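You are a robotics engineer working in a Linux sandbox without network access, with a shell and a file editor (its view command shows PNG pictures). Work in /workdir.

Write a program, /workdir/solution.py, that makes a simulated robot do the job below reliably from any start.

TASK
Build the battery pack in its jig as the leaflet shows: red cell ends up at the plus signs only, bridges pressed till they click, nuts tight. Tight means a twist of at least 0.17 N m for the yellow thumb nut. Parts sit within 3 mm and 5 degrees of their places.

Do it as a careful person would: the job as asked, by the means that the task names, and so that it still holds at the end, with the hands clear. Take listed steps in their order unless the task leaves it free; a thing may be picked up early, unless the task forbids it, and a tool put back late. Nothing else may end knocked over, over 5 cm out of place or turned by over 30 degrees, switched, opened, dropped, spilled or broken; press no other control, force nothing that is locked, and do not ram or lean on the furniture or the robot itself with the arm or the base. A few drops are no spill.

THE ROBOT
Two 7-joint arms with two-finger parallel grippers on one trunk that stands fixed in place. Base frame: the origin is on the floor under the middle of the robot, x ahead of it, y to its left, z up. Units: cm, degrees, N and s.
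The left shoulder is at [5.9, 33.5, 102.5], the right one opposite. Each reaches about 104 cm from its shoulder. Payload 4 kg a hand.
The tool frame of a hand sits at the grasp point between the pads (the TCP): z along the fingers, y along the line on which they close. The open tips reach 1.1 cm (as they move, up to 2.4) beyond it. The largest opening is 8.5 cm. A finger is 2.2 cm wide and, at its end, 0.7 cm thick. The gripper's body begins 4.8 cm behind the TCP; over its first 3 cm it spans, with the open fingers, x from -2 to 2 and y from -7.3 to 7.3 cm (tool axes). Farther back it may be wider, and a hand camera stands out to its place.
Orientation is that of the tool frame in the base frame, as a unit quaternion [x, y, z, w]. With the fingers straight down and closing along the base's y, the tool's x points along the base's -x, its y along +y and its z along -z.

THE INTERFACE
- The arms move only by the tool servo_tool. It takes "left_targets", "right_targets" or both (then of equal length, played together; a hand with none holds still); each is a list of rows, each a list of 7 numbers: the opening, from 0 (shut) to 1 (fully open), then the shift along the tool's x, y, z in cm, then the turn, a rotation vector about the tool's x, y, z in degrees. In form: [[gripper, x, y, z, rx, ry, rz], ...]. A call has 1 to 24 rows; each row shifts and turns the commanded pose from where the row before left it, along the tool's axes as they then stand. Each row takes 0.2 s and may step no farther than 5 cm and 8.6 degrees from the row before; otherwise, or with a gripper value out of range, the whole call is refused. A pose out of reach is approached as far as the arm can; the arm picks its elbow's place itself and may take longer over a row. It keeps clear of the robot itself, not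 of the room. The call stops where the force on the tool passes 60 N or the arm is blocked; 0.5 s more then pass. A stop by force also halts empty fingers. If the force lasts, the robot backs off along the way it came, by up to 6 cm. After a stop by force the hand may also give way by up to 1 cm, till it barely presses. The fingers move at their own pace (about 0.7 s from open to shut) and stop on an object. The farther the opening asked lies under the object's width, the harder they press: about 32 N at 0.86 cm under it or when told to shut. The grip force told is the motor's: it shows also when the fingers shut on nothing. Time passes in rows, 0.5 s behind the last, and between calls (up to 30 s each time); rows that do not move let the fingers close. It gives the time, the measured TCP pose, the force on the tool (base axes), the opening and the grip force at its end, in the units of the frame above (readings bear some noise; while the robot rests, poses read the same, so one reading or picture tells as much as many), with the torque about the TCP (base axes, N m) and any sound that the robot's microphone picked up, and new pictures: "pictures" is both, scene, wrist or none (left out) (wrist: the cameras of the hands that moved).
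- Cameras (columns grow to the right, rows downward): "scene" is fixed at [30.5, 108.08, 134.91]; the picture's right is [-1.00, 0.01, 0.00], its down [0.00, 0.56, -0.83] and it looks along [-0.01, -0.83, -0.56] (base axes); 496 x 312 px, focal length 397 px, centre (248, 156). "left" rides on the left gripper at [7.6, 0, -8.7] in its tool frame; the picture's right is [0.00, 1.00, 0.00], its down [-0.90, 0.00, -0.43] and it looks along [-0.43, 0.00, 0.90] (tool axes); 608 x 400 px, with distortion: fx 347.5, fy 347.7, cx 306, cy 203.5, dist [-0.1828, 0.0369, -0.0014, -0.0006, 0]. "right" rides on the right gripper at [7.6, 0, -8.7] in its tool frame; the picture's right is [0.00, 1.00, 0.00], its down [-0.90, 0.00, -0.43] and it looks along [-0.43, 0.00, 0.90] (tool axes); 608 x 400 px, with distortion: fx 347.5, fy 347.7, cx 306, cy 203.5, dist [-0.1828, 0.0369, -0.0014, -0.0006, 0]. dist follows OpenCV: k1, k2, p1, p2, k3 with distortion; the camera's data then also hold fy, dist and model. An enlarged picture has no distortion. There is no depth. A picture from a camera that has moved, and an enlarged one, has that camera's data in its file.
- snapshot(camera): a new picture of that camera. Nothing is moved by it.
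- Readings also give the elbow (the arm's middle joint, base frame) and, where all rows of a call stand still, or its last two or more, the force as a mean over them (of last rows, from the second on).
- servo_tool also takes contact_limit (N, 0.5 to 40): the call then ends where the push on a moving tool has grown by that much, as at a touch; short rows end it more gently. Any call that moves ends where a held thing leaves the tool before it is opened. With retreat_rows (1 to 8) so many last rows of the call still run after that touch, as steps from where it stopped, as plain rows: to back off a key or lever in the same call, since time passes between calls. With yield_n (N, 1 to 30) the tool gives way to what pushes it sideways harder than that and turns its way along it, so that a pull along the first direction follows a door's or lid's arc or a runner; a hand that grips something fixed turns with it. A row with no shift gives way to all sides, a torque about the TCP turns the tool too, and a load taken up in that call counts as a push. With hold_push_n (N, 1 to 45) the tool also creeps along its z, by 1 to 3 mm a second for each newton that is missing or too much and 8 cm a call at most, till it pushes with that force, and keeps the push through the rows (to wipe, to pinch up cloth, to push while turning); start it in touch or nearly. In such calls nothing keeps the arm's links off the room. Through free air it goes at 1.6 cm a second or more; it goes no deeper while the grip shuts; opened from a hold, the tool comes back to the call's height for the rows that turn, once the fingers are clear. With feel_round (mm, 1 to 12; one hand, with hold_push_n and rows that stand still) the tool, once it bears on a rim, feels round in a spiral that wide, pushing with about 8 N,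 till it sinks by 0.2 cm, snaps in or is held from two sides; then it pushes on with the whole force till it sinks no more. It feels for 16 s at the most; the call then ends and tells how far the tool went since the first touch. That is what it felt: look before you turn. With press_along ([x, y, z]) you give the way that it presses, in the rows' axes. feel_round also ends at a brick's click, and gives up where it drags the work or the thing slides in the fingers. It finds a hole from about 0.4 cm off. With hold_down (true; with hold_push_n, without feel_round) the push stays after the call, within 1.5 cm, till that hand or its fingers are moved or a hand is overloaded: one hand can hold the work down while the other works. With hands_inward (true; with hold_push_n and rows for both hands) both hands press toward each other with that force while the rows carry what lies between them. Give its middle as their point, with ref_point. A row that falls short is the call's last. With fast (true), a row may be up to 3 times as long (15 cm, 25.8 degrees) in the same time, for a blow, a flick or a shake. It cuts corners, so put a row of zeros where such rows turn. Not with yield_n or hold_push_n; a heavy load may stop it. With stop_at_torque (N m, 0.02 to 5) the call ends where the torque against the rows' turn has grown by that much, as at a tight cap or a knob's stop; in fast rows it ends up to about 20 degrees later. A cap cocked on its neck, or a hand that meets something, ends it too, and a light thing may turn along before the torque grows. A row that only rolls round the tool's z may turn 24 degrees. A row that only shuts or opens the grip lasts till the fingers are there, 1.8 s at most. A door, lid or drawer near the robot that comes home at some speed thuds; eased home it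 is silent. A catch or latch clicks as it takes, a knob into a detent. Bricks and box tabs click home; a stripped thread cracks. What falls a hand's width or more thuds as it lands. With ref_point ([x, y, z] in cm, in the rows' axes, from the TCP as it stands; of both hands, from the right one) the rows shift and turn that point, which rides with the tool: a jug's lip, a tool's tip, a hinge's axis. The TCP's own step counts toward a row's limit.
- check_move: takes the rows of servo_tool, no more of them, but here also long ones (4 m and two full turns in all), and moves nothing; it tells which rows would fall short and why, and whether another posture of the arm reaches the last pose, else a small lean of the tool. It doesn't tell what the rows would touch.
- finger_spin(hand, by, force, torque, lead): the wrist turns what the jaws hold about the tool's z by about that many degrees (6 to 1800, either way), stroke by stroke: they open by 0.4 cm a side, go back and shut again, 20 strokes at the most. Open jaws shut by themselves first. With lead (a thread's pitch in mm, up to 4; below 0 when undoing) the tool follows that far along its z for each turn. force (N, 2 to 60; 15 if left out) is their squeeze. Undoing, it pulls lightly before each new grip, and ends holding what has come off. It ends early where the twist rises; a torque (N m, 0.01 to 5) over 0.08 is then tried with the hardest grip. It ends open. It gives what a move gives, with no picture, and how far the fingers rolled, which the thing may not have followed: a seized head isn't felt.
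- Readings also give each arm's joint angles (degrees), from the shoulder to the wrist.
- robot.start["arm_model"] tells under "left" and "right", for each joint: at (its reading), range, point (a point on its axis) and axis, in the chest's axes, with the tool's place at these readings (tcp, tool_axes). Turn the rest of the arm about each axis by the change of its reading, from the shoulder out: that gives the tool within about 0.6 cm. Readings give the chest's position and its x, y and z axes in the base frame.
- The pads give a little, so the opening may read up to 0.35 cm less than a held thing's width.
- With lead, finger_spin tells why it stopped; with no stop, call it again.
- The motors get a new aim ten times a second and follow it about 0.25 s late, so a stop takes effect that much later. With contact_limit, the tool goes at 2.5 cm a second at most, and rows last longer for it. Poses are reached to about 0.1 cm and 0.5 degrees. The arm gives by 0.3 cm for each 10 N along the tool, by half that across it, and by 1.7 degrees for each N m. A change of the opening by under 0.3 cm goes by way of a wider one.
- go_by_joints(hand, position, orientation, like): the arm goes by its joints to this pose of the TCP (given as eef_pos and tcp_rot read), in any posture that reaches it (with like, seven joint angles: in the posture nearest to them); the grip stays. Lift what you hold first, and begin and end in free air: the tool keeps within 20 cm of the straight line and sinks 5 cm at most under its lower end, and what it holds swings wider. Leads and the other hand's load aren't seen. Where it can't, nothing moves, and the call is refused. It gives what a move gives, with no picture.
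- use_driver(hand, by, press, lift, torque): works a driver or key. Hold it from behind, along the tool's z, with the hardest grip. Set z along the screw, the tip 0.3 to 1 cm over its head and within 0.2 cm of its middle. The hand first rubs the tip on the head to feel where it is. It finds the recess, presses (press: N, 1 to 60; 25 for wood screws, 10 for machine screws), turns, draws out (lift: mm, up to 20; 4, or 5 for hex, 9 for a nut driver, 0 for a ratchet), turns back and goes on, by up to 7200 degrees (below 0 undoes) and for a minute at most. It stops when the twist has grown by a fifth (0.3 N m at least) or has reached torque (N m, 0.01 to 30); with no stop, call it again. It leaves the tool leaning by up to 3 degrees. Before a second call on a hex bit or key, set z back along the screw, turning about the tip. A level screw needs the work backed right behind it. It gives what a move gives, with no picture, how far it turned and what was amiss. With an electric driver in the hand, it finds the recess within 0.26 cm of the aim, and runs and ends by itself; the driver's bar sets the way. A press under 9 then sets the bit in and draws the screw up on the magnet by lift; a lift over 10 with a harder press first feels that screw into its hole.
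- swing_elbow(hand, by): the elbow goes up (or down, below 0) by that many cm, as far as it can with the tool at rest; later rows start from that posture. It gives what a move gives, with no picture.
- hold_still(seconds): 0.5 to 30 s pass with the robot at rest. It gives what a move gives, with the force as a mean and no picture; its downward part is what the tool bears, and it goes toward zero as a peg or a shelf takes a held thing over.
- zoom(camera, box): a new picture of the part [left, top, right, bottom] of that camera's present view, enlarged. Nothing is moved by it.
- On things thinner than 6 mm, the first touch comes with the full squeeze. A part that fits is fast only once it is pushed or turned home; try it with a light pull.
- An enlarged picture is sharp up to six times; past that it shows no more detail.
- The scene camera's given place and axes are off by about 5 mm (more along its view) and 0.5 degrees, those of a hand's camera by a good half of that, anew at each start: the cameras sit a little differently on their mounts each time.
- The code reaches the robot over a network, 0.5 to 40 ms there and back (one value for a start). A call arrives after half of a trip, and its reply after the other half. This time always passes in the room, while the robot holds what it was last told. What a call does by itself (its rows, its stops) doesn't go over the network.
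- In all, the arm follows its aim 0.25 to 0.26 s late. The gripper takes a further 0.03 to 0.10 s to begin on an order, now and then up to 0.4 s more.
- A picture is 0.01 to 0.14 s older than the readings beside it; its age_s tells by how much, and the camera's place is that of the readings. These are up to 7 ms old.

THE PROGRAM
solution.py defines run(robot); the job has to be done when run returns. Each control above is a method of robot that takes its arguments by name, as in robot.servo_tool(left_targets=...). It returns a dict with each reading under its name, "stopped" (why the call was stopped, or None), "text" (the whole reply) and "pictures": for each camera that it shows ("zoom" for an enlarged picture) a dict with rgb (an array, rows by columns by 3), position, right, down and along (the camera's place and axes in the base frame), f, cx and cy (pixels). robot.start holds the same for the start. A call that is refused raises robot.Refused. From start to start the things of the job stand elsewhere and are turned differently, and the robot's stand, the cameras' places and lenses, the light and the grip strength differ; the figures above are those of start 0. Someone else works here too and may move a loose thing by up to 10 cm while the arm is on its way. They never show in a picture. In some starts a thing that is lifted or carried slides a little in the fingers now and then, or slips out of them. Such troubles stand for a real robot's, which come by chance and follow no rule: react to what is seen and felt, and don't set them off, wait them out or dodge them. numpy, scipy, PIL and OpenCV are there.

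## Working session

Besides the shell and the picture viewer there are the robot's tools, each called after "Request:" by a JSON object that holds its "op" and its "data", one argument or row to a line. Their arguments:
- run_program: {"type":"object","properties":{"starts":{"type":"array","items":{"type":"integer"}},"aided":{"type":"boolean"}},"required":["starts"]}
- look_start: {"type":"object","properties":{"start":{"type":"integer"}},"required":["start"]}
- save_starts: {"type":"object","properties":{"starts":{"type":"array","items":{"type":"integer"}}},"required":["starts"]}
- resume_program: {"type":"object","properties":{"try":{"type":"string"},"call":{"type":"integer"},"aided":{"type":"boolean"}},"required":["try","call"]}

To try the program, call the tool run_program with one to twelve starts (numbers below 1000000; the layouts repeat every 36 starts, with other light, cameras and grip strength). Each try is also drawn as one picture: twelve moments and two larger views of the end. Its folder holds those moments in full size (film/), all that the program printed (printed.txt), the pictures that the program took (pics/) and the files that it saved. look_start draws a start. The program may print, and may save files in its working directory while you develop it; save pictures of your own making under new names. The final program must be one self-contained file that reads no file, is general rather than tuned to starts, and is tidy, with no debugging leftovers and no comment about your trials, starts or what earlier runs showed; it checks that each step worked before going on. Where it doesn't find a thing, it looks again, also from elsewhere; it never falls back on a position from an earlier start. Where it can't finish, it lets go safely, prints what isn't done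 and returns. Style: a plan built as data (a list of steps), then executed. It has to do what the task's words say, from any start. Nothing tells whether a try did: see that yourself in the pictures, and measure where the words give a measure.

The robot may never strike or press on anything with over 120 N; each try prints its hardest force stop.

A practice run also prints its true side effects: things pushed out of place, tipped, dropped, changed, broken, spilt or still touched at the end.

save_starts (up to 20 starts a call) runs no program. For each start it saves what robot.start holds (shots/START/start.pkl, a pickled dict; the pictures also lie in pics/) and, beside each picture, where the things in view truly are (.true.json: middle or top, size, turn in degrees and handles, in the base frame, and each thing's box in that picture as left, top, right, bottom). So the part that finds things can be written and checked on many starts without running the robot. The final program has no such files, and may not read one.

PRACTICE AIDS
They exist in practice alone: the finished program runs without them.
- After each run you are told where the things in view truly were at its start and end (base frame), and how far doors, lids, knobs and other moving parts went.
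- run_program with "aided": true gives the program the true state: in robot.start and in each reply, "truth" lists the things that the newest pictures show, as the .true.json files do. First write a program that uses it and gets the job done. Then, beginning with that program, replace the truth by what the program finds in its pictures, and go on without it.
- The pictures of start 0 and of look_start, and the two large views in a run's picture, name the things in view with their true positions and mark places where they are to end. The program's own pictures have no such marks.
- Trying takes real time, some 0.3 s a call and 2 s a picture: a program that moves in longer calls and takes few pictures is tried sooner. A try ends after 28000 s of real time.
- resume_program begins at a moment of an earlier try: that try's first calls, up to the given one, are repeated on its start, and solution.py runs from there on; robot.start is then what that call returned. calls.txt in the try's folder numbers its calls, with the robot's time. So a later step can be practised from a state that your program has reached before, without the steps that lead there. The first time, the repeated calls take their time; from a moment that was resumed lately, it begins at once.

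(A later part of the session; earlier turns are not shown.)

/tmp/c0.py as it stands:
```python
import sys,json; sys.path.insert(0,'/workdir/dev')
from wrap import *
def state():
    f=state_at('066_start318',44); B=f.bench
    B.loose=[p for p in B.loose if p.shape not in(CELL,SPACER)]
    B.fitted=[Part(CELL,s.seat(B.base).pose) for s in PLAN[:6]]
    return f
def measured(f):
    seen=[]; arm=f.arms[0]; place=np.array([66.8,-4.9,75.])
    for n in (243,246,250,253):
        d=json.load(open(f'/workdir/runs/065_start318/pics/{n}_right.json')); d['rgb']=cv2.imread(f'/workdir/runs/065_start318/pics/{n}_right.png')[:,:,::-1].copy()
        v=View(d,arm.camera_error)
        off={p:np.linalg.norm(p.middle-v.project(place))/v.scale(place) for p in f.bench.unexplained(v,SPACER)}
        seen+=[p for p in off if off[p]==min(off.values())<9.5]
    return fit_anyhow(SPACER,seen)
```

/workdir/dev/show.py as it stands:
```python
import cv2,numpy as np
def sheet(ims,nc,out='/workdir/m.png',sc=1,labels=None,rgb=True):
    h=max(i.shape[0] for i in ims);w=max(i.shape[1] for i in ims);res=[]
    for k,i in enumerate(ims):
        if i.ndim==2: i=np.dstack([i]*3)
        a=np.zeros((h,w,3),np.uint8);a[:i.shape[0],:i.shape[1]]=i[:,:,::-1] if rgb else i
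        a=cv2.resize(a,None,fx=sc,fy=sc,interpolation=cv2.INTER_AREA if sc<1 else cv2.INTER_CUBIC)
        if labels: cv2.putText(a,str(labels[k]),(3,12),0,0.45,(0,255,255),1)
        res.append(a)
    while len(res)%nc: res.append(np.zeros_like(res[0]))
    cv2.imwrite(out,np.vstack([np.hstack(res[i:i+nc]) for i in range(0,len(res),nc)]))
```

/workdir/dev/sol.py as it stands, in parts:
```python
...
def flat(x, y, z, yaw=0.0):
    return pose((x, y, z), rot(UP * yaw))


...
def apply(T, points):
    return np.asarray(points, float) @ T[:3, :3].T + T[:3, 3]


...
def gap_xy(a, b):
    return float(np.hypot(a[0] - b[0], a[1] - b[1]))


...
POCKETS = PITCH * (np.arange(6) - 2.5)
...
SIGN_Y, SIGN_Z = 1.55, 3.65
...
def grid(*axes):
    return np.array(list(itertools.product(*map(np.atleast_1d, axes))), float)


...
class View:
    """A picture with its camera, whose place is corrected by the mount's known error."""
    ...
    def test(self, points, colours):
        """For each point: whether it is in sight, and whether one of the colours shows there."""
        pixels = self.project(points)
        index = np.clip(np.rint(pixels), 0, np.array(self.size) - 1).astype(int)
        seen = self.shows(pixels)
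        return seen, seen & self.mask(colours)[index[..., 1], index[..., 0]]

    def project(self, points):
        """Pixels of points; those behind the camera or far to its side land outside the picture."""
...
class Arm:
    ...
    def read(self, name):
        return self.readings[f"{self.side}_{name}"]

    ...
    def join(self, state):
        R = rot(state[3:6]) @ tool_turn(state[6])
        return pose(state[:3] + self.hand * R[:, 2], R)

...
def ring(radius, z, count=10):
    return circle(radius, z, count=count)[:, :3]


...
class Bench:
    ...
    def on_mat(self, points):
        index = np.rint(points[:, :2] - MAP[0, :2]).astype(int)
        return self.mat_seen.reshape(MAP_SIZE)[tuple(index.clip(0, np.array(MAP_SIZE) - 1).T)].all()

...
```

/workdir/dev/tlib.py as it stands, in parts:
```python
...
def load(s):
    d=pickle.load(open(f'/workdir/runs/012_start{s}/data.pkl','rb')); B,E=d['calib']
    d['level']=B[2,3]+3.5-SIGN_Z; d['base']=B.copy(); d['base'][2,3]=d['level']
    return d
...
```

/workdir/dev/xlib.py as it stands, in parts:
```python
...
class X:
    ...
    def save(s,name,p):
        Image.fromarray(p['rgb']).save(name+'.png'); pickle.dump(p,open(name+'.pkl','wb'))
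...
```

```bash
cd /workdir && cat > /tmp/h.py <<'E'
exec(open('/tmp/c0.py').read())
print(state().bench.on_mat(np.zeros((0,3))))
E
python3 /tmp/h.py && cp dev/sol.py dev/final_v6.py && cp dev/final_v6.py solution.py && rm -rf /tmp/src_v6 && cp -r src /tmp/src_v6 && python3 -c "import solution; print(len(solution.PLAN),'steps')" && grep -nE "open\(|pickle|truth|/workdir" solution.py; wc -l solution.py
```

```text
True
13 steps
2132 solution.py
```

Request:
{"op": "run_program", "data": {
  "starts": [326,327,328,329,330,331,332,333,334,335,336,337],
  "aided": false
}}

```text
start 326: the program ran to its end; ended at 784 s after 464 calls; force stops 0; side effects: none; picture: runs/068_start326/film.png
truly, at the start (base frame, cm): purple cell middle [31.6, 19.3, 77.2], turned 147.0 degrees; purple cell middle [37.5, 9.0, 77.8], turned -90.0 degrees; purple cell middle [45.7, 2.8, 77.4], turned -17.0 degrees; purple cell middle [37.5, 3.4, 77.8], turned -90.0 degrees; purple cell middle [37.5, -5.0, 77.8], turned -90.0 degrees; purple cell middle [37.5, 0.6, 77.8], turned -90.0 degrees; cell spacer middle [37.4, -19.0, 74.7], turned -2.0 degrees; pack hood middle [53.8, -27.4, 75.1], turned -178.0 degrees; link bridge middle [45.7, 16.5, 74.7], turned -105.0 degrees; link bridge middle [57.8, -5.3, 74.9], turned -84.0 degrees; link bridge middle [60.2, 8.9, 74.9], turned -23.0 degrees; yellow thumb nut middle [49.9, -35.9, 74.9], turned -4.0 degrees; yellow thumb nut middle [59.3, -13.7, 74.9], turned 118.0 degrees; pack base middle [50.5, -13.5, 79.9], turned -90.0 degrees; leaflet middle [79.1, -14.2, 87.5], turned -101.0 degrees; amplifier board middle [59.9, 40.5, 77.3], turned -90.0 degrees
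truly, at the end (base frame, cm): purple cell middle [50.5, -17.0, 78.5], turned 131.0 degrees; purple cell middle [50.5, -19.3, 78.5], turned -105.0 degrees; purple cell middle [50.5, -7.8, 78.5], turned -62.0 degrees; purple cell middle [50.5, -14.7, 78.5], turned -90.0 degrees; purple cell middle [50.5, -12.4, 78.5], turned -90.0 degrees; purple cell middle [50.5, -10.1, 78.5], turned -91.0 degrees; cell spacer middle [50.5, -13.5, 81.7], turned 90.0 degrees; pack hood middle [50.6, -13.5, 83.1], turned -90.0 degrees; link bridge middle [50.6, -8.9, 82.6], turned -91.0 degrees; link bridge middle [50.5, -18.1, 82.6], turned -90.0 degrees; link bridge middle [50.5, -13.5, 82.6], turned -91.0 degrees; yellow thumb nut middle [50.5, -21.4, 84.7], turned -24.0 degrees; yellow thumb nut middle [50.5, -5.6, 84.7], turned 101.0 degrees; speaker shell middle [57.5, 72.0, 76.6], turned -90.0 degrees; blue speaker cell middle [57.9, 50.5, 75.7], turned -90.0 degrees
The pack is built.

start 327: the program ran to its end; ended at 809 s after 498 calls; force stops 0; side effects: none; picture: runs/068_start327/film.png
truly, at the start (base frame, cm): purple cell middle [66.5, 9.8, 77.4], turned -109.0 degrees; purple cell middle [68.2, 22.3, 77.8], turned -135.0 degrees; purple cell middle [58.2, 22.4, 77.4], turned -133.0 degrees; purple cell middle [64.3, 18.3, 77.8], turned -135.0 degrees; purple cell middle [50.0, 13.9, 77.4], turned -66.0 degrees; purple cell middle [62.3, 16.3, 77.8], turned -135.0 degrees; cell spacer middle [44.4, 2.4, 74.7], turned -133.0 degrees; pack hood middle [44.2, -6.7, 75.1], turned -135.0 degrees; link bridge middle [81.8, 19.9, 74.7], turned -29.0 degrees; link bridge middle [73.3, 18.8, 74.9], turned 56.0 degrees; link bridge middle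 [75.9, -3.5, 74.9], turned 139.0 degrees; yellow thumb nut middle [50.1, -15.0, 74.9], turned 112.0 degrees; yellow thumb nut middle [54.1, -23.3, 74.9], turned -148.0 degrees; pack base middle [61.5, -2.8, 79.9], turned -135.0 degrees
truly, at the end (base frame, cm): purple cell middle [57.4, -6.9, 78.5], turned -166.0 degrees; cell spacer middle [61.5, -2.9, 81.7], turned -135.0 degrees; pack hood middle [61.5, -2.9, 83.1], turned -135.0 degrees; yellow thumb nut middle [67.1, 2.7, 84.7], turned 113.0 degrees; yellow thumb nut middle [55.9, -8.4, 84.7], turned -163.0 degrees
Trouble: the cell slipped out of the fingers.
The pack is built.

start 328: the program ran to its end; ended at 1084 s after 662 calls; force stops 0; side effects: none; picture: runs/068_start328/film.png
truly, at the start (base frame, cm): purple cell middle [72.5, 25.7, 77.2], turned -43.0 degrees; purple cell middle [71.8, 18.7, 77.8], turned -135.0 degrees; purple cell middle [63.3, 22.7, 77.4], turned -100.0 degrees; purple cell middle [67.8, 14.8, 77.8], turned -135.0 degrees; purple cell middle [60.8, 15.6, 77.4], turned 146.0 degrees; purple cell middle [65.8, 12.8, 77.8], turned -135.0 degrees; cell spacer middle [40.2, -3.3, 74.7], turned -134.0 degrees; pack hood middle [52.5, -1.5, 75.1], turned -140.0 degrees; link bridge middle [90.4, 15.5, 74.7], turned 112.0 degrees; link bridge middle [81.3, 16.3, 74.9], turned -130.0 degrees; link bridge middle [80.9, -4.1, 74.9], turned 0.0 degrees; yellow thumb nut middle [47.2, -14.4, 74.9], turned 1.0 degrees; yellow thumb nut middle [51.0, -27.3, 74.9], turned -21.0 degrees; pack base middle [65.1, -6.4, 79.9], turned -135.0 degrees; leaflet middle [79.4, -28.0, 87.5], turned -137.0 degrees
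truly, at the end (base frame, cm): cell spacer middle [65.1, -6.4, 81.7], turned -135.0 degrees; pack hood middle [65.1, -6.4, 83.1], turned -135.0 degrees; link bridge middle [61.8, -9.6, 82.6], turned -135.0 degrees; yellow thumb nut middle [70.7, -0.8, 84.7], turned -29.0 degrees; yellow thumb nut middle [59.5, -11.9, 84.7], turned -37.0 degrees
Trouble: the bridge slipped out of the fingers.
The pack is built.

start 329: the program ran to its end; ended at 915 s after 554 calls; force stops 0; side effects: none; picture: runs/068_start329/film.png
truly, at the start (base frame, cm): purple cell middle [68.6, 6.4, 77.4], turned 131.0 degrees; purple cell middle [71.8, 18.7, 77.8], turned -135.0 degrees; purple cell middle [59.3, -0.1, 77.4], turned -35.0 degrees; purple cell middle [67.8, 14.8, 77.8], turned -135.0 degrees; purple cell middle [59.6, 15.0, 77.4], turned -68.0 degrees; purple cell middle [65.8, 12.8, 77.8], turned -135.0 degrees; cell spacer middle [48.7, 2.2, 74.7], turned 71.0 degrees; pack hood middle [45.9, -20.4, 75.1], turned -43.0 degrees; link bridge middle [81.8, 11.1, 74.9], turned -120.0 degrees; link bridge middle [78.4, -6.3, 74.9], turned 67.0 degrees; link bridge middle [97.5, 1.5, 74.8], turned -144.0 degrees; yellow thumb nut middle [52.3, -14.6, 74.9], turned 37.0 degrees; yellow thumb nut middle [55.9, -20.3, 74.9], turned 21.0 degrees; pack base middle [65.1, -6.4, 79.9], turned -135.0 degrees
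truly, at the end (base frame, cm): purple cell middle [61.0, -10.4, 78.5], turned -150.0 degrees; cell spacer middle [65.1, -6.4, 81.7], turned 45.0 degrees; pack hood middle [65.1, -6.3, 83.1], turned 44.0 degrees; link bridge middle [61.8, -9.6, 82.6], turned -135.0 degrees; yellow thumb nut middle [59.5, -11.9, 84.7], turned 17.0 degrees; yellow thumb nut middle [70.7, -0.8, 84.7], turned 4.0 degrees
The pack is built.

start 330: the program ran to its end; ended at 729 s after 463 calls; force stops 0; side effects: none; picture: runs/068_start330/film.png
truly, at the start (base frame, cm): purple cell middle [61.3, 6.4, 77.4], turned -98.0 degrees; purple cell middle [64.7, 18.7, 77.8], turned -135.0 degrees; purple cell middle [57.9, 3.6, 77.4], turned -77.0 degrees; purple cell middle [60.7, 14.8, 77.8], turned -135.0 degrees; purple cell middle [42.3, 10.0, 77.4], turned 83.0 degrees; purple cell middle [58.8, 12.8, 77.8], turned -135.0 degrees; cell spacer middle [37.5, -3.9, 74.7], turned 42.0 degrees; pack hood middle [42.6, -11.8, 75.1], turned -128.0 degrees; link bridge middle [76.6, 14.3, 74.9], turned -84.0 degrees; link bridge middle [74.2, 0.1, 74.9], turned 174.0 degrees; link bridge middle [85.4, -2.2, 74.9], turned 124.0 degrees; yellow thumb nut middle [60.4, -15.9, 74.9], turned 77.0 degrees; yellow thumb nut middle [57.1, -22.0, 74.9], turned -62.0 degrees; leaflet middle [74.8, -28.6, 87.5], turned -135.0 degrees; pack base middle [58.0, -6.4, 79.9], turned -135.0 degrees
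truly, at the end (base frame, cm): purple cell middle [58.8, -5.6, 78.5], turned -114.0 degrees; purple cell middle [53.9, -10.5, 78.5], turned -165.0 degrees; purple cell middle [62.1, -2.3, 78.5], turned -33.0 degrees; purple cell middle [57.1, -7.2, 78.5], turned -75.0 degrees; purple cell middle [55.5, -8.8, 78.5], turned 53.0 degrees; purple cell middle [60.4, -3.9, 78.5], turned -135.0 degrees; cell spacer middle [58.0, -6.4, 81.7], turned 45.0 degrees; pack hood middle [57.9, -6.4, 83.1], turned -135.0 degrees; yellow thumb nut middle [52.3, -11.9, 84.7], turned 59.0 degrees; yellow thumb nut middle [63.6, -0.8, 84.7], turned -77.0 degrees
The pack is built.

start 331: the program ran to its end; ended at 697 s after 448 calls; force stops 0; side effects: none; picture: runs/068_start331/film.png
truly, at the start (base frame, cm): purple cell middle [40.6, 19.9, 77.4], turned 85.0 degrees; purple cell middle [47.5, 19.0, 77.8], turned -90.0 degrees; purple cell middle [51.4, -2.3, 77.4], turned -149.0 degrees; purple cell middle [47.5, 13.4, 77.8], turned -90.0 degrees; purple cell middle [43.0, -0.2, 77.4], turned -144.0 degrees; purple cell middle [47.5, 10.6, 77.8], turned -90.0 degrees; cell spacer middle [42.4, -20.1, 74.7], turned -95.0 degrees; pack hood middle [58.6, -26.3, 75.1], turned 8.0 degrees; link bridge middle [60.1, 17.3, 74.9], turned 177.0 degrees; link bridge middle [68.2, 23.1, 74.9], turned 20.0 degrees; link bridge middle [63.9, 11.2, 74.9], turned -131.0 degrees; yellow thumb nut middle [59.2, -17.3, 74.9], turned -80.0 degrees; yellow thumb nut middle [65.5, -17.3, 74.9], turned 84.0 degrees; amplifier board middle [69.9, 50.5, 77.3], turned -90.0 degrees; pack base middle [60.5, -3.5, 79.9], turned -90.0 degrees; blue speaker cell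 middle [67.9, 60.5, 75.7], turned -90.0 degrees
truly, at the end (base frame, cm): purple cell middle [60.5, -6.9, 78.5], turned 55.0 degrees; purple cell middle [60.5, -9.2, 78.5], turned -121.0 degrees; purple cell middle [60.5, 2.3, 78.5], turned 2.0 degrees; purple cell middle [60.5, -4.6, 78.5], turned -105.0 degrees; purple cell middle [60.5, -2.3, 78.5], turned -165.0 degrees; purple cell middle [60.5, 0.0, 78.5], turned -90.0 degrees; cell spacer middle [60.5, -3.4, 81.7], turned -90.0 degrees; pack hood middle [60.5, -3.4, 83.1], turned 90.0 degrees; link bridge middle [60.5, 1.2, 82.6], turned 90.0 degrees; link bridge middle [60.5, -3.4, 82.6], turned -90.0 degrees; link bridge middle [60.5, -8.0, 82.6], turned 90.0 degrees; yellow thumb nut middle [60.5, -11.3, 84.7], turned -110.0 degrees; yellow thumb nut middle [60.5, 4.5, 84.7], turned 69.0 degrees
The pack is built.

start 332: the program ran to its end; ended at 992 s after 572 calls; force stops 0; side effects: none; picture: runs/068_start332/film.png
truly, at the start (base frame, cm): purple cell middle [67.2, 17.8, 77.4], turned -58.0 degrees; purple cell middle [75.3, 15.2, 77.8], turned -135.0 degrees; purple cell middle [70.1, 4.6, 77.4], turned -7.0 degrees; purple cell middle [71.3, 11.2, 77.8], turned -135.0 degrees; purple cell middle [65.9, -1.5, 77.4], turned 178.0 degrees; purple cell middle [69.4, 9.2, 77.8], turned -135.0 degrees; cell spacer middle [42.7, -10.0, 74.7], turned 29.0 degrees; pack hood middle [50.3, -19.9, 75.1], turned -130.0 degrees; link bridge middle [86.1, 0.4, 74.9], turned -144.0 degrees; link bridge middle [78.9, 0.7, 74.9], turned -28.0 degrees; link bridge middle [98.2, -1.0, 74.9], turned 158.0 degrees; yellow thumb nut middle [63.0, -26.2, 74.9], turned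 178.0 degrees; yellow thumb nut middle [59.0, -29.8, 74.9], turned -142.0 degrees; pack base middle [68.6, -9.9, 79.9], turned -135.0 degrees
truly, at the end (base frame, cm): purple cell middle [66.2, -12.3, 78.5], turned -58.0 degrees; purple cell middle [64.6, -13.9, 78.5], turned -136.0 degrees; purple cell middle [69.5, -9.1, 78.5], turned -22.0 degrees; purple cell middle [67.8, -10.7, 78.5], turned -136.0 degrees; purple cell middle [71.1, -7.4, 78.5], turned -136.0 degrees; cell spacer middle [68.6, -9.9, 81.7], turned 45.0 degrees; pack hood middle [68.6, -9.9, 83.1], turned -135.0 degrees; link bridge middle [71.9, -6.7, 82.6], turned -136.0 degrees; link bridge middle [65.4, -13.1, 82.6], turned -135.0 degrees; link bridge middle [68.6, -9.9, 82.6], turned 45.0 degrees; yellow thumb nut middle [74.2, -4.3, 84.7], turned 147.0 degrees; yellow thumb nut middle [63.0, -15.5, 84.7], turned -160.0 degrees
The pack is built.

start 333: the program ran to its end; ended at 711 s after 452 calls; force stops 0; side effects: none; picture: runs/068_start333/film.png
truly, at the start (base frame, cm): purple cell middle [24.8, 49.2, 77.4], turned 6.0 degrees; purple cell middle [32.5, 54.0, 77.8], turned -90.0 degrees; purple cell middle [29.8, 33.6, 77.4], turned -166.0 degrees; purple cell middle [32.5, 48.4, 77.8], turned -90.0 degrees; purple cell middle [39.0, 40.1, 77.4], turned -180.0 degrees; purple cell middle [32.5, 45.6, 77.8], turned -90.0 degrees; cell spacer middle [23.4, 23.6, 74.7], turned -89.0 degrees; pack hood middle [36.5, 18.9, 75.1], turned -71.0 degrees; link bridge middle [41.6, 59.3, 74.9], turned -97.0 degrees; link bridge middle [56.0, 64.7, 74.7], turned 30.0 degrees; link bridge middle [48.6, 56.8, 74.9], turned -129.0 degrees; yellow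 thumb nut middle [54.1, 18.9, 74.9], turned -134.0 degrees; yellow thumb nut middle [56.8, 30.7, 74.9], turned 21.0 degrees; pack base middle [45.5, 31.5, 79.9], turned -90.0 degrees; leaflet middle [72.6, 28.8, 87.5], turned -97.0 degrees
truly, at the end (base frame, cm): purple cell middle [45.5, 25.8, 78.5], turned -127.0 degrees; cell spacer middle [45.4, 31.5, 81.7], turned -90.0 degrees; pack hood middle [45.4, 31.5, 83.1], turned -90.0 degrees; yellow thumb nut middle [45.4, 23.6, 84.7], turned -158.0 degrees; yellow thumb nut middle [45.5, 39.4, 84.7], turned 11.0 degrees; brown return box left back ear middle [40.5, -77.8, 74.1], turned to 0.0 degrees (shut 90.0, open 0.0); brown return box left side middle [29.4, -77.8, 74.1], turned to 0.0 degrees (shut 90.0, open 0.0); brown return box left front ear middle [18.1, -77.8, 74.1], turned to -0.0 degrees (shut 90.0, open 0.0); brown return box left lid wing middle [51.6, -78.8, 74.1], turned to 0.0 degrees (shut 90.0, open 0.0); brown return box middle [29.4, -90.5, 74.1], turned -90.0 degrees; brown return box back wall middle [40.6, -90.5, 74.1], turned to -0.0 degrees (shut 90.0, open 0.0); amplifier board middle [54.9, 85.5, 77.3], turned -90.0 degrees
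truly, parts that move: brown return box left back ear turns from 90 (shut) to 0 (open) degrees: 0 at the start, 0 to 0 on the way, 0 at the end; brown return box left side turns from 90 (shut) to 0 (open) degrees: 0 at the start, 0 to 0 on the way, 0 at the end; brown return box left lid wing turns from 90 (shut) to 0 (open) degrees: 0 at the start, 0 to 0 on the way, 0 at the end; brown return box left front ear turns from 90 (shut) to 0 (open) degrees: -0 at the start, -0 to -0 on the way, -0 at the end; brown return box back wall turns from 90 (shut) to 0 (open) degrees: -0 at the start, -0 to -0 on the way, -0 at the end
The pack is built.

start 334: the program ran to its end; ended at 762 s after 481 calls; force stops 0; side effects: none; picture: runs/068_start334/film.png
truly, at the start (base frame, cm): purple cell middle [39.9, 57.2, 77.4], turned 15.0 degrees; purple cell middle [32.5, 54.0, 77.8], turned -90.0 degrees; purple cell middle [38.2, 41.6, 77.4], turned 43.0 degrees; purple cell middle [32.5, 48.4, 77.8], turned -90.0 degrees; purple cell middle [26.5, 43.1, 77.4], turned 6.0 degrees; purple cell middle [32.5, 45.6, 77.8], turned -90.0 degrees; cell spacer middle [28.1, 17.8, 74.7], turned -90.0 degrees; pack hood middle [35.5, 24.5, 75.1], turned 81.0 degrees; link bridge middle [54.0, 39.0, 74.9], turned 44.0 degrees; link bridge middle [58.4, 54.9, 74.9], turned 21.0 degrees; link bridge middle [51.7, 45.6, 74.9], turned -119.0 degrees; yellow thumb nut middle [35.1, 6.2, 74.9], turned 24.0 degrees; yellow thumb nut middle [52.2, 16.8, 74.9], turned -128.0 degrees; pack base middle [45.5, 31.5, 79.9], turned -90.0 degrees; leaflet middle [70.7, 28.7, 87.5], turned -83.0 degrees
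truly, at the end (base frame, cm): cell spacer middle [45.5, 31.5, 81.7], turned -90.0 degrees; pack hood middle [45.5, 31.4, 83.1], turned 90.0 degrees; yellow thumb nut middle [45.4, 23.6, 84.7], turned 19.0 degrees; yellow thumb nut middle [45.5, 39.4, 84.7], turned -131.0 degrees; brown return box left back ear middle [40.5, -77.8, 74.1], turned to 0.0 degrees (shut 90.0, open 0.0); brown return box left side middle [29.4, -77.8, 74.1], turned to 0.0 degrees (shut 90.0, open 0.0); brown return box left front ear middle [18.1, -77.8, 74.1], turned to -0.0 degrees (shut 90.0, open 0.0); brown return box back wall middle [40.6, -90.5, 74.1], turned to -0.0 degrees (shut 90.0, open 0.0); brown return box middle [29.4, -90.5, 74.1], turned -90.0 degrees
truly, parts that move: brown return box left back ear turns from 90 (shut) to 0 (open) degrees: 0 at the start, 0 to 0 on the way, 0 at the end; brown return box left side turns from 90 (shut) to 0 (open) degrees: 0 at the start, 0 to 0 on the way, 0 at the end; brown return box left lid wing turns from 90 (shut) to 0 (open) degrees: 0 at the start, 0 to 0 on the way, 0 at the end; brown return box left front ear turns from 90 (shut) to 0 (open) degrees: -0 at the start, -0 to -0 on the way, -0 at the end; brown return box back wall turns from 90 (shut) to 0 (open) degrees: -0 at the start, -0 to -0 on the way, -0 at the end
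Trouble: the cell slipped out of the fingers.
The pack is built.

start 335: the program ran to its end; ended at 770 s after 483 calls; force stops 0; side effects: none; picture: runs/068_start335/film.png
truly, at the start (base frame, cm): purple cell middle [31.7, 20.7, 77.4], turned 110.0 degrees; purple cell middle [37.5, 19.0, 77.8], turned -90.0 degrees; purple cell middle [39.6, 0.2, 77.4], turned -151.0 degrees; purple cell middle [37.5, 13.4, 77.8], turned -90.0 degrees; purple cell middle [30.2, 14.6, 77.4], turned -122.0 degrees; purple cell middle [37.5, 10.6, 77.8], turned -90.0 degrees; cell spacer middle [33.6, -19.5, 74.7], turned 89.0 degrees; pack hood middle [40.7, -13.3, 75.1], turned 98.0 degrees; link bridge middle [45.3, 14.6, 74.9], turned -180.0 degrees; link bridge middle [43.0, 8.6, 74.9], turned -71.0 degrees; link bridge middle [57.9, 14.5, 74.9], turned -84.0 degrees; yellow thumb nut middle [54.4, -30.0, 74.9], turned -51.0 degrees; yellow thumb nut middle [57.4, -12.9, 74.9], turned -62.0 degrees; pack base middle [50.5, -3.5, 79.9], turned -90.0 degrees; leaflet middle [77.5, -2.5, 87.5], turned -88.0 degrees; amplifier board middle [59.9, 50.5, 77.3], turned -90.0 degrees
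truly, at the end (base frame, cm): purple cell middle [50.5, -7.0, 78.5], turned 79.0 degrees; purple cell middle [50.5, 0.0, 78.5], turned -120.0 degrees; purple cell middle [50.5, 2.3, 78.5], turned -1.0 degrees; purple cell middle [50.5, -9.2, 78.5], turned -120.0 degrees; purple cell middle [50.5, -2.3, 78.5], turned -151.0 degrees; purple cell middle [50.5, -4.6, 78.5], turned -90.0 degrees; cell spacer middle [50.5, -3.5, 81.7], turned 90.0 degrees; pack hood middle [50.5, -3.5, 83.1], turned 90.0 degrees; yellow thumb nut middle [50.5, -11.4, 84.7], turned -62.0 degrees; yellow thumb nut middle [50.5, 4.4, 84.7], turned -73.0 degrees
The pack is built.

start 336: the program ran to its end; ended at 770 s after 463 calls; force stops 0; side effects: none; picture: runs/068_start336/film.png
truly, at the start (base frame, cm): purple cell middle [69.3, 12.5, 77.4], turned -38.0 degrees; purple cell middle [68.2, 22.3, 77.8], turned -135.0 degrees; purple cell middle [59.4, 27.9, 77.4], turned -73.0 degrees; purple cell middle [64.3, 18.3, 77.8], turned -135.0 degrees; purple cell middle [55.8, 2.9, 77.4], turned -16.0 degrees; purple cell middle [62.3, 16.3, 77.8], turned -135.0 degrees; cell spacer middle [43.4, -0.6, 74.7], turned -24.0 degrees; pack hood middle [47.6, -20.9, 75.1], turned 139.0 degrees; link bridge middle [76.4, 18.7, 74.9], turned -105.0 degrees; link bridge middle [74.5, -4.4, 74.9], turned -125.0 degrees; link bridge middle [84.0, 11.6, 74.9], turned 73.0 degrees; yellow thumb nut middle [35.3, -8.2, 74.9], turned -170.0 degrees; yellow thumb nut middle [55.7, -14.9, 74.9], turned 11.0 degrees; pack base middle [61.5, -2.8, 79.9], turned -135.0 degrees
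truly, at the end (base frame, cm): cell spacer middle [61.5, -2.9, 81.7], turned 45.0 degrees; pack hood middle [61.5, -2.9, 83.1], turned -135.0 degrees; yellow thumb nut middle [55.9, -8.4, 84.7], turned 173.0 degrees; yellow thumb nut middle [67.1, 2.7, 84.7], turned -4.0 degrees
The pack is built.

start 337: the program ran to its end; ended at 754 s after 462 calls; force stops 0; side effects: none; picture: runs/068_start337/film.png
truly, at the start (base frame, cm): purple cell middle [52.7, 19.5, 77.4], turned -72.0 degrees; purple cell middle [68.2, 22.3, 77.8], turned -135.0 degrees; purple cell middle [60.3, 22.0, 77.4], turned -153.0 degrees; purple cell middle [64.3, 18.3, 77.8], turned -135.0 degrees; purple cell middle [49.6, 14.4, 77.4], turned 4.0 degrees; purple cell middle [62.3, 16.3, 77.8], turned -135.0 degrees; cell spacer middle [33.8, -6.8, 74.7], turned 129.0 degrees; pack hood middle [49.3, 0.1, 75.1], turned 42.0 degrees; link bridge middle [74.2, -1.1, 74.9], turned 7.0 degrees; link bridge middle [78.0, 8.5, 74.9], turned -147.0 degrees; link bridge middle [87.6, 0.2, 74.9], turned -100.0 degrees; yellow thumb nut middle [49.4, -16.4, 74.9], turned 112.0 degrees; yellow thumb nut middle [50.2, -23.2, 74.9], turned 34.0 degrees; leaflet middle [75.4, -24.5, 87.5], turned -138.0 degrees; pack base middle [61.5, -2.8, 79.9], turned -135.0 degrees
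truly, at the end (base frame, cm): purple cell middle [57.4, -6.9, 78.5], turned -166.0 degrees; cell spacer middle [61.6, -2.8, 81.7], turned -135.0 degrees; pack hood middle [61.5, -2.8, 83.1], turned 45.0 degrees; yellow thumb nut middle [67.1, 2.7, 84.7], turned 115.0 degrees; yellow thumb nut middle [55.9, -8.4, 84.7], turned 12.0 degrees
The pack is built.
```

```bash
cd /workdir && cmp solution.py dev/final_v6.py && echo same && python3 - <<'P'
import sys,glob,json,os; sys.path.insert(0,'dev')
from show import sheet
import cv2,numpy as np
from sol import *
S=range(326,338)
ims=[cv2.imread(f'runs/068_start{s}/film.png')[600:,:640] for s in S]
sheet(ims,3,'/workdir/m1.png',sc=0.8,labels=list(S),rgb=False)
base={326:(50.5,-13.5,-90),327:(61.5,-2.8,-135),328:(65.1,-6.4,-135),329:(65.1,-6.4,-135),330:(58,-6.4,-135),331:(60.5,-3.5,-90),332:(68.6,-9.9,-135),333:(45.5,31.5,-90),334:(45.5,31.5,-90),335:(50.5,-3.5,-90),336:(61.5,-2.8,-135),337:(61.5,-2.8,-135)}
out=[]
for s in S:
    x,y,yaw=base[s]; B=flat(x,y,74.2,yaw); best=None
    for f in sorted(glob.glob(f'runs/068_start{s}/pics/*_[lr]*.png')):
        j=f[:-3]+'json'
        if not os.path.exists(j): continue
        d=json.load(open(j))
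        if gap_xy(d['position'],(x,y))>22 or d['position'][2]>104: continue
        d['rgb']=cv2.imread(f)[:,:,::-1].copy(); v=View(d)
        own=[v.test(apply(B,ring(0.7,7.3,16)+(px,0,0)),('red','purple'))[1].mean() for px in POCKETS]
        sc=sum(min(o,0.4) for o in own)
        if best is None or sc>=best[0]-0.02: best=(max(sc,best[0] if best else 0),f,v)
    v=best[2]; P=v.project(apply(B,grid((-9,9),(-3,3),(2,8)))); c=(P.min(0)+P.max(0))/2; c=np.clip(c,(190,150),(418,250)).astype(int)
    out.append(v.rgb[c[1]-150:c[1]+150,c[0]-190:c[0]+190])
sheet(out,4,'/workdir/m2.png',labels=list(S))
P
```

```text
same
```

View /workdir/m1.png

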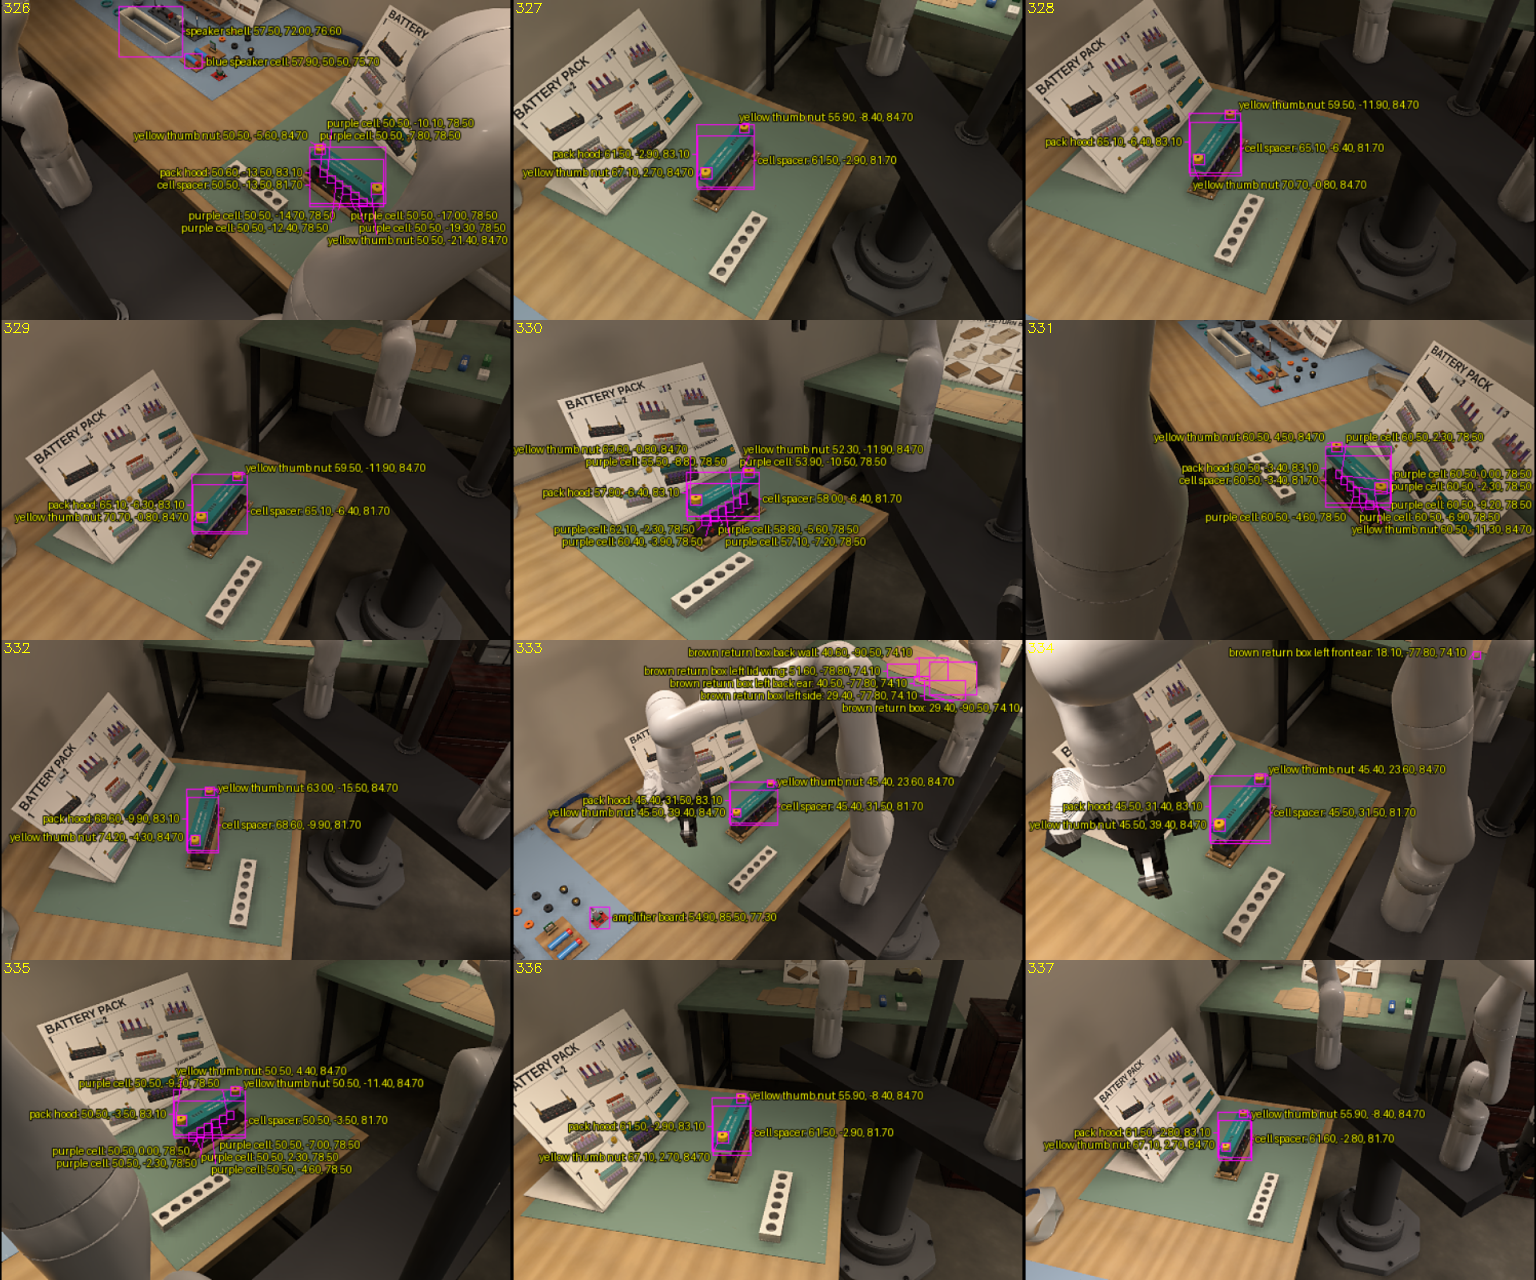

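View /workdir/m2.png

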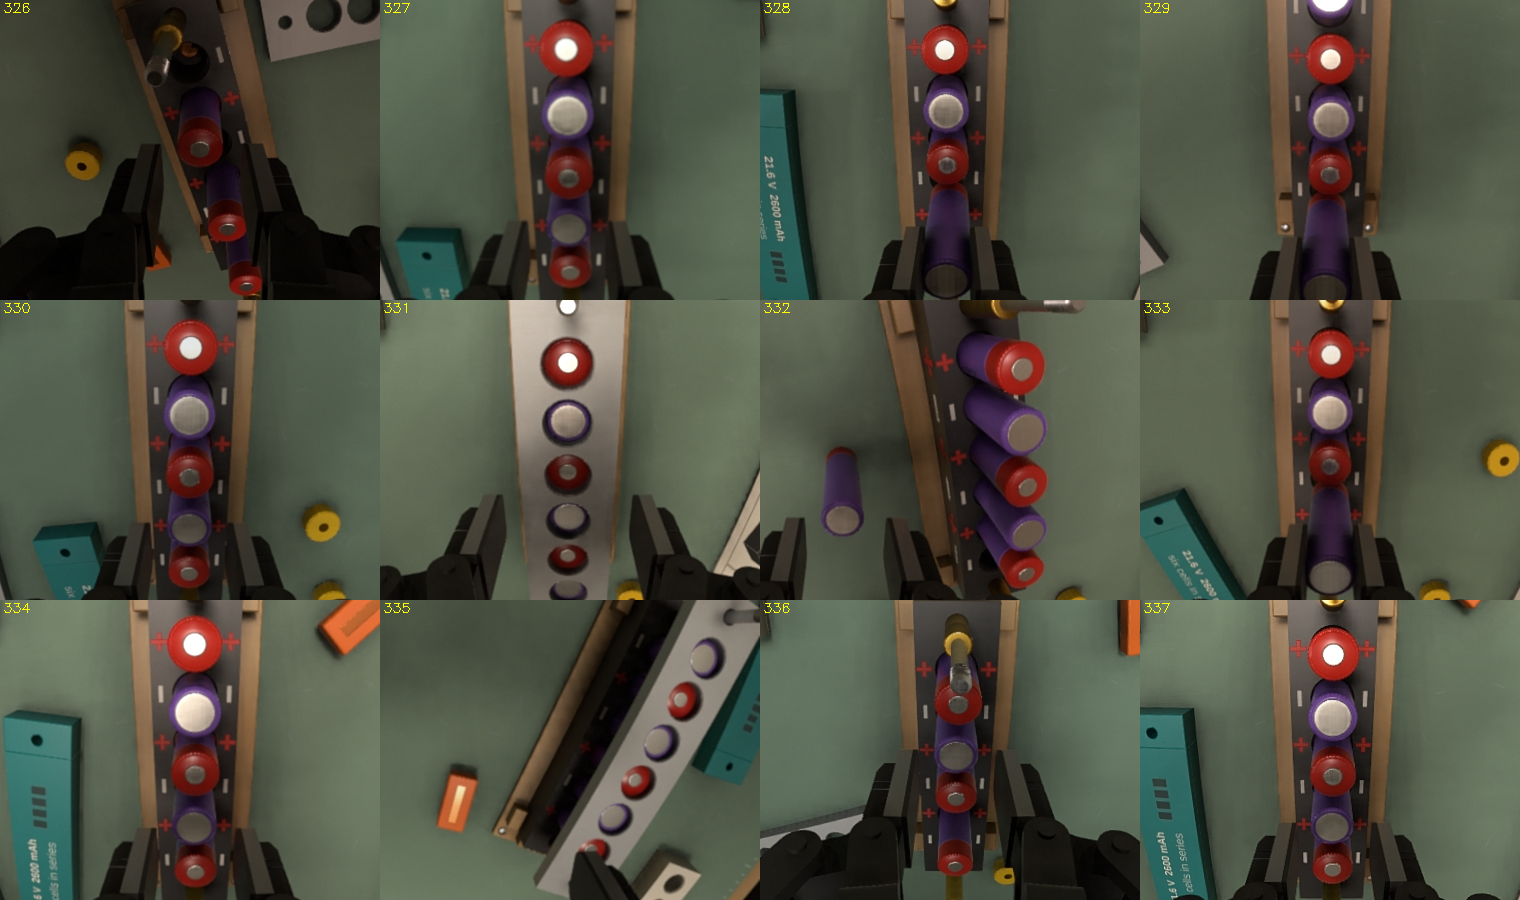

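```bash
cd /workdir && python3 - <<'P'
import sys,glob,json,os; sys.path.insert(0,'dev')
import cv2,numpy as np
from sol import *
base={326:(50.5,-13.5,-90),327:(61.5,-2.8,-135),328:(65.1,-6.4,-135),329:(65.1,-6.4,-135),330:(58,-6.4,-135),331:(60.5,-3.5,-90),332:(68.6,-9.9,-135),333:(45.5,31.5,-90),334:(45.5,31.5,-90),335:(50.5,-3.5,-90),336:(61.5,-2.8,-135),337:(61.5,-2.8,-135)}
for s,(x,y,yaw) in base.items():
    B=flat(x,y,74.2,yaw); res=None; plus=np.zeros(6); 
    for f in sorted(glob.glob(f'runs/068_start{s}/pics/*_[lr]*.png')):
        j=f[:-3]+'json'
        if not os.path.exists(j): continue
        d=json.load(open(j)); n=int(os.path.basename(f)[:3])
        if gap_xy(d['position'],(x,y))>30 or d['position'][2]>115: continue
        d['rgb']=cv2.imread(f)[:,:,::-1].copy(); v=View(d)
        if n<45:
            plus+=[v.test(apply(B,grid(px+np.linspace(-.6,.6,7),np.r_[np.linspace(1.1,2,6),-np.linspace(1.1,2,6)],SIGN_Z)),('red',))[1].mean() for px in POCKETS]; continue
        disc=np.vstack([ring(r,7.5,16) for r in (0.5,0.7,0.85)])
        hole=[(v.test(apply(B,disc+(px,0,0)),('red',))[1].mean(),v.test(apply(B,disc+(px,0,0)),('purple',))[1].mean()) for px in POCKETS]
        sp=v.test(apply(B,grid(POCKETS[:4],(-1.6,1.6),8.0)),('pale','shaded'))[1].mean()
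        q=min(max(h) for h in hole)
        if sp>0.6 and (res is None or q>res[0]): res=(q,n,''.join('R' if r>p else '-' for r,p in hole))
    print(s,'signs',''.join('+' if p>plus.mean() else '-' for p in plus),'tops',res and (res[2],res[1],round(res[0],2)))
P
cmp solution.py dev/final_v6.py && grep -nE "^\s*#" solution.py | grep -v -- "-----"; grep -n "print(" solution.py
```

```text
326 signs +-+-+- tops ('R-R-R-', 211, np.float64(0.04))
327 signs +-+-+- tops ('R-R-R-', 270, np.float64(0.02))
328 signs +-+-+- tops ('R-R-R-', 210, np.float64(0.04))
329 signs +-+-+- tops ('R-R-R-', 216, np.float64(0.08))
330 signs +-+-+- tops ('R-R-R-', 209, np.float64(0.15))
331 signs +-+-+- tops ('R-R-R-', 219, np.float64(0.1))
332 signs +-+-+- tops ('R-R-R-', 231, np.float64(0.04))
333 signs +-+-+- tops ('R-R-R-', 226, np.float64(0.17))
334 signs +-+-+- tops ('R-R-R-', 255, np.float64(0.06))
335 signs +-+-+- tops ('R-R-R-', 227, np.float64(0.33))
336 signs +-+-+- tops ('R-R-RR', 219, np.float64(0.04))
337 signs +-+-+- tops ('R-R-R-', 218, np.float64(0.25))
240:# hue from, hue to, least saturation, most saturation, least and most brightness against the mat's
583:# from and to along the tool's x, y and z: palm, body, sensor box, camera, wrist module, wrist
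882:# how far an arm's idea of the base's place and turn may be off, and its camera's place and turn
1035:# the moves after which a part looks much the same
1244:# pushed at one end, the leaflet turns about the other, and its middle moves by 4 cm
1518:# the hand's turn from the outward direction, its outward lean, its distance, and how far aside it looks
2121:            print(f"Trouble: {trouble}.")
2132:    print("Not done: " + "; ".join(step.words for step in left) + "." if left else "The pack is built.")
```

```bash
cd /workdir; cmp solution.py dev/final_v6.py && echo same; ls runs/068_start336/pics | tail -120 | head -80; tail -40 runs/068_start336/printed.txt
```

```text
same
045_right.json
045_right.png
048_right.json
048_right.png
052_right.json
052_right.png
056_right.json
056_right.png
059_right.json
059_right.png
069_right.json
069_right.png
077_right.json
077_right.png
082_left.json
082_left.png
086_left.json
086_left.png
096_left.json
096_left.png
104_left.json
104_left.png
107_left.json
107_left.png
111_left.json
111_left.png
119_left.json
119_left.png
127_left.json
127_left.png
130_left.json
130_left.png
134_left.json
134_left.png
142_left.json
142_left.png
150_left.json
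150_left.png
153_left.json
153_left.png
156_left.json
156_left.png
164_left.json
164_left.png
172_left.json
172_left.png
175_left.json
175_left.png
179_left.json
179_left.png
188_left.json
188_left.png
195_left.json
195_left.png
199_left.json
199_left.png
200_zoom.json
200_zoom.png
203_left.json
203_left.png
204_zoom.json
204_zoom.png
212_left.json
212_left.png
219_left.json
219_left.png
222_left.json
222_left.png
226_left.json
226_left.png
233_left.json
233_left.png
241_left.json
241_left.png
245_right.json
245_right.png
249_right.json
249_right.png
256_right.json
256_right.png
The pack is built.
```

```bash
cd /workdir; python3 -c "
from PIL import Image
names=['172_left','175_left','179_left','188_left','212_left','219_left']
ims=[Image.open(f'runs/068_start336/pics/{n}.png').convert('RGB') for n in names]
W,H=608,400
o=Image.new('RGB',(W*3,H*2))
for i,im in enumerate(ims): o.paste(im.resize((W,H)),((i%3)*W,(i//3)*H))
o.save('/tmp/chk336.png')
"; ls runs/068_start336/film; sed -n 165,245p runs/068_start336/calls.txt | cut -c1-140
```

```text
00_0s.png
01_34s.png
02_81s.png
03_115s.png
04_143s.png
05_180s.png
06_253s.png
07_317s.png
08_390s.png
09_483s.png
10_669s.png
11_770s.png
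165 262.8 s servo_tool
166 263.8 s hold_still
167 263.9 s snapshot
168 268.3 s servo_tool
169 269.3 s hold_still
170 269.3 s snapshot
171 269.7 s zoom
172 271.8 s servo_tool
173 272.8 s hold_still
174 272.8 s snapshot
175 273.2 s zoom
176 274.1 s servo_tool
177 275.4 s servo_tool
178 277.1 s servo_tool
179 278.2 s servo_tool
180 282.3 s servo_tool
181 283.4 s hold_still
182 283.4 s snapshot
183 284.7 s servo_tool
184 285.6 s servo_tool
185 290.1 s servo_tool
186 291.0 s servo_tool
187 292.0 s servo_tool
188 293.0 s hold_still
189 293.0 s snapshot
190 296.9 s servo_tool
191 297.9 s hold_still
192 297.9 s snapshot
193 300.4 s servo_tool
194 301.4 s hold_still
195 301.4 s snapshot
196 302.5 s servo_tool
197 304.0 s servo_tool
198 304.9 s servo_tool
199 306.0 s servo_tool
200 310.4 s servo_tool
201 311.5 s hold_still
202 311.5 s snapshot
203 312.7 s servo_tool
204 313.8 s servo_tool
205 315.7 s servo_tool
206 316.7 s servo_tool
207 317.6 s servo_tool
208 318.6 s hold_still
209 318.6 s snapshot
210 324.8 s servo_tool
211 330.2 s servo_tool
212 331.2 s hold_still
213 331.2 s snapshot
214 333.6 s servo_tool
215 334.6 s hold_still
216 334.6 s snapshot
217 335.7 s servo_tool
218 337.1 s servo_tool
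219 338.0 s servo_tool
220 339.3 s servo_tool
221 343.2 s servo_tool
222 344.2 s hold_still
223 344.2 s snapshot
224 345.4 s servo_tool
225 346.3 s servo_tool
226 348.1 s servo_tool
227 349.8 s servo_tool
228 351.2 s servo_tool
229 352.1 s servo_tool
230 353.1 s hold_still
231 353.2 s snapshot
232 360.0 s servo_tool
233 365.7 s servo_tool
234 366.8 s hold_still
235 366.8 s snapshot
236 369.1 s servo_tool
237 370.1 s hold_still
238 370.1 s snapshot
239 371.2 s servo_tool
240 372.6 s servo_tool
241 374.2 s servo_tool
242 375.3 s servo_tool
243 377.7 s servo_tool
244 378.7 s hold_still
245 378.7 s snapshot
```

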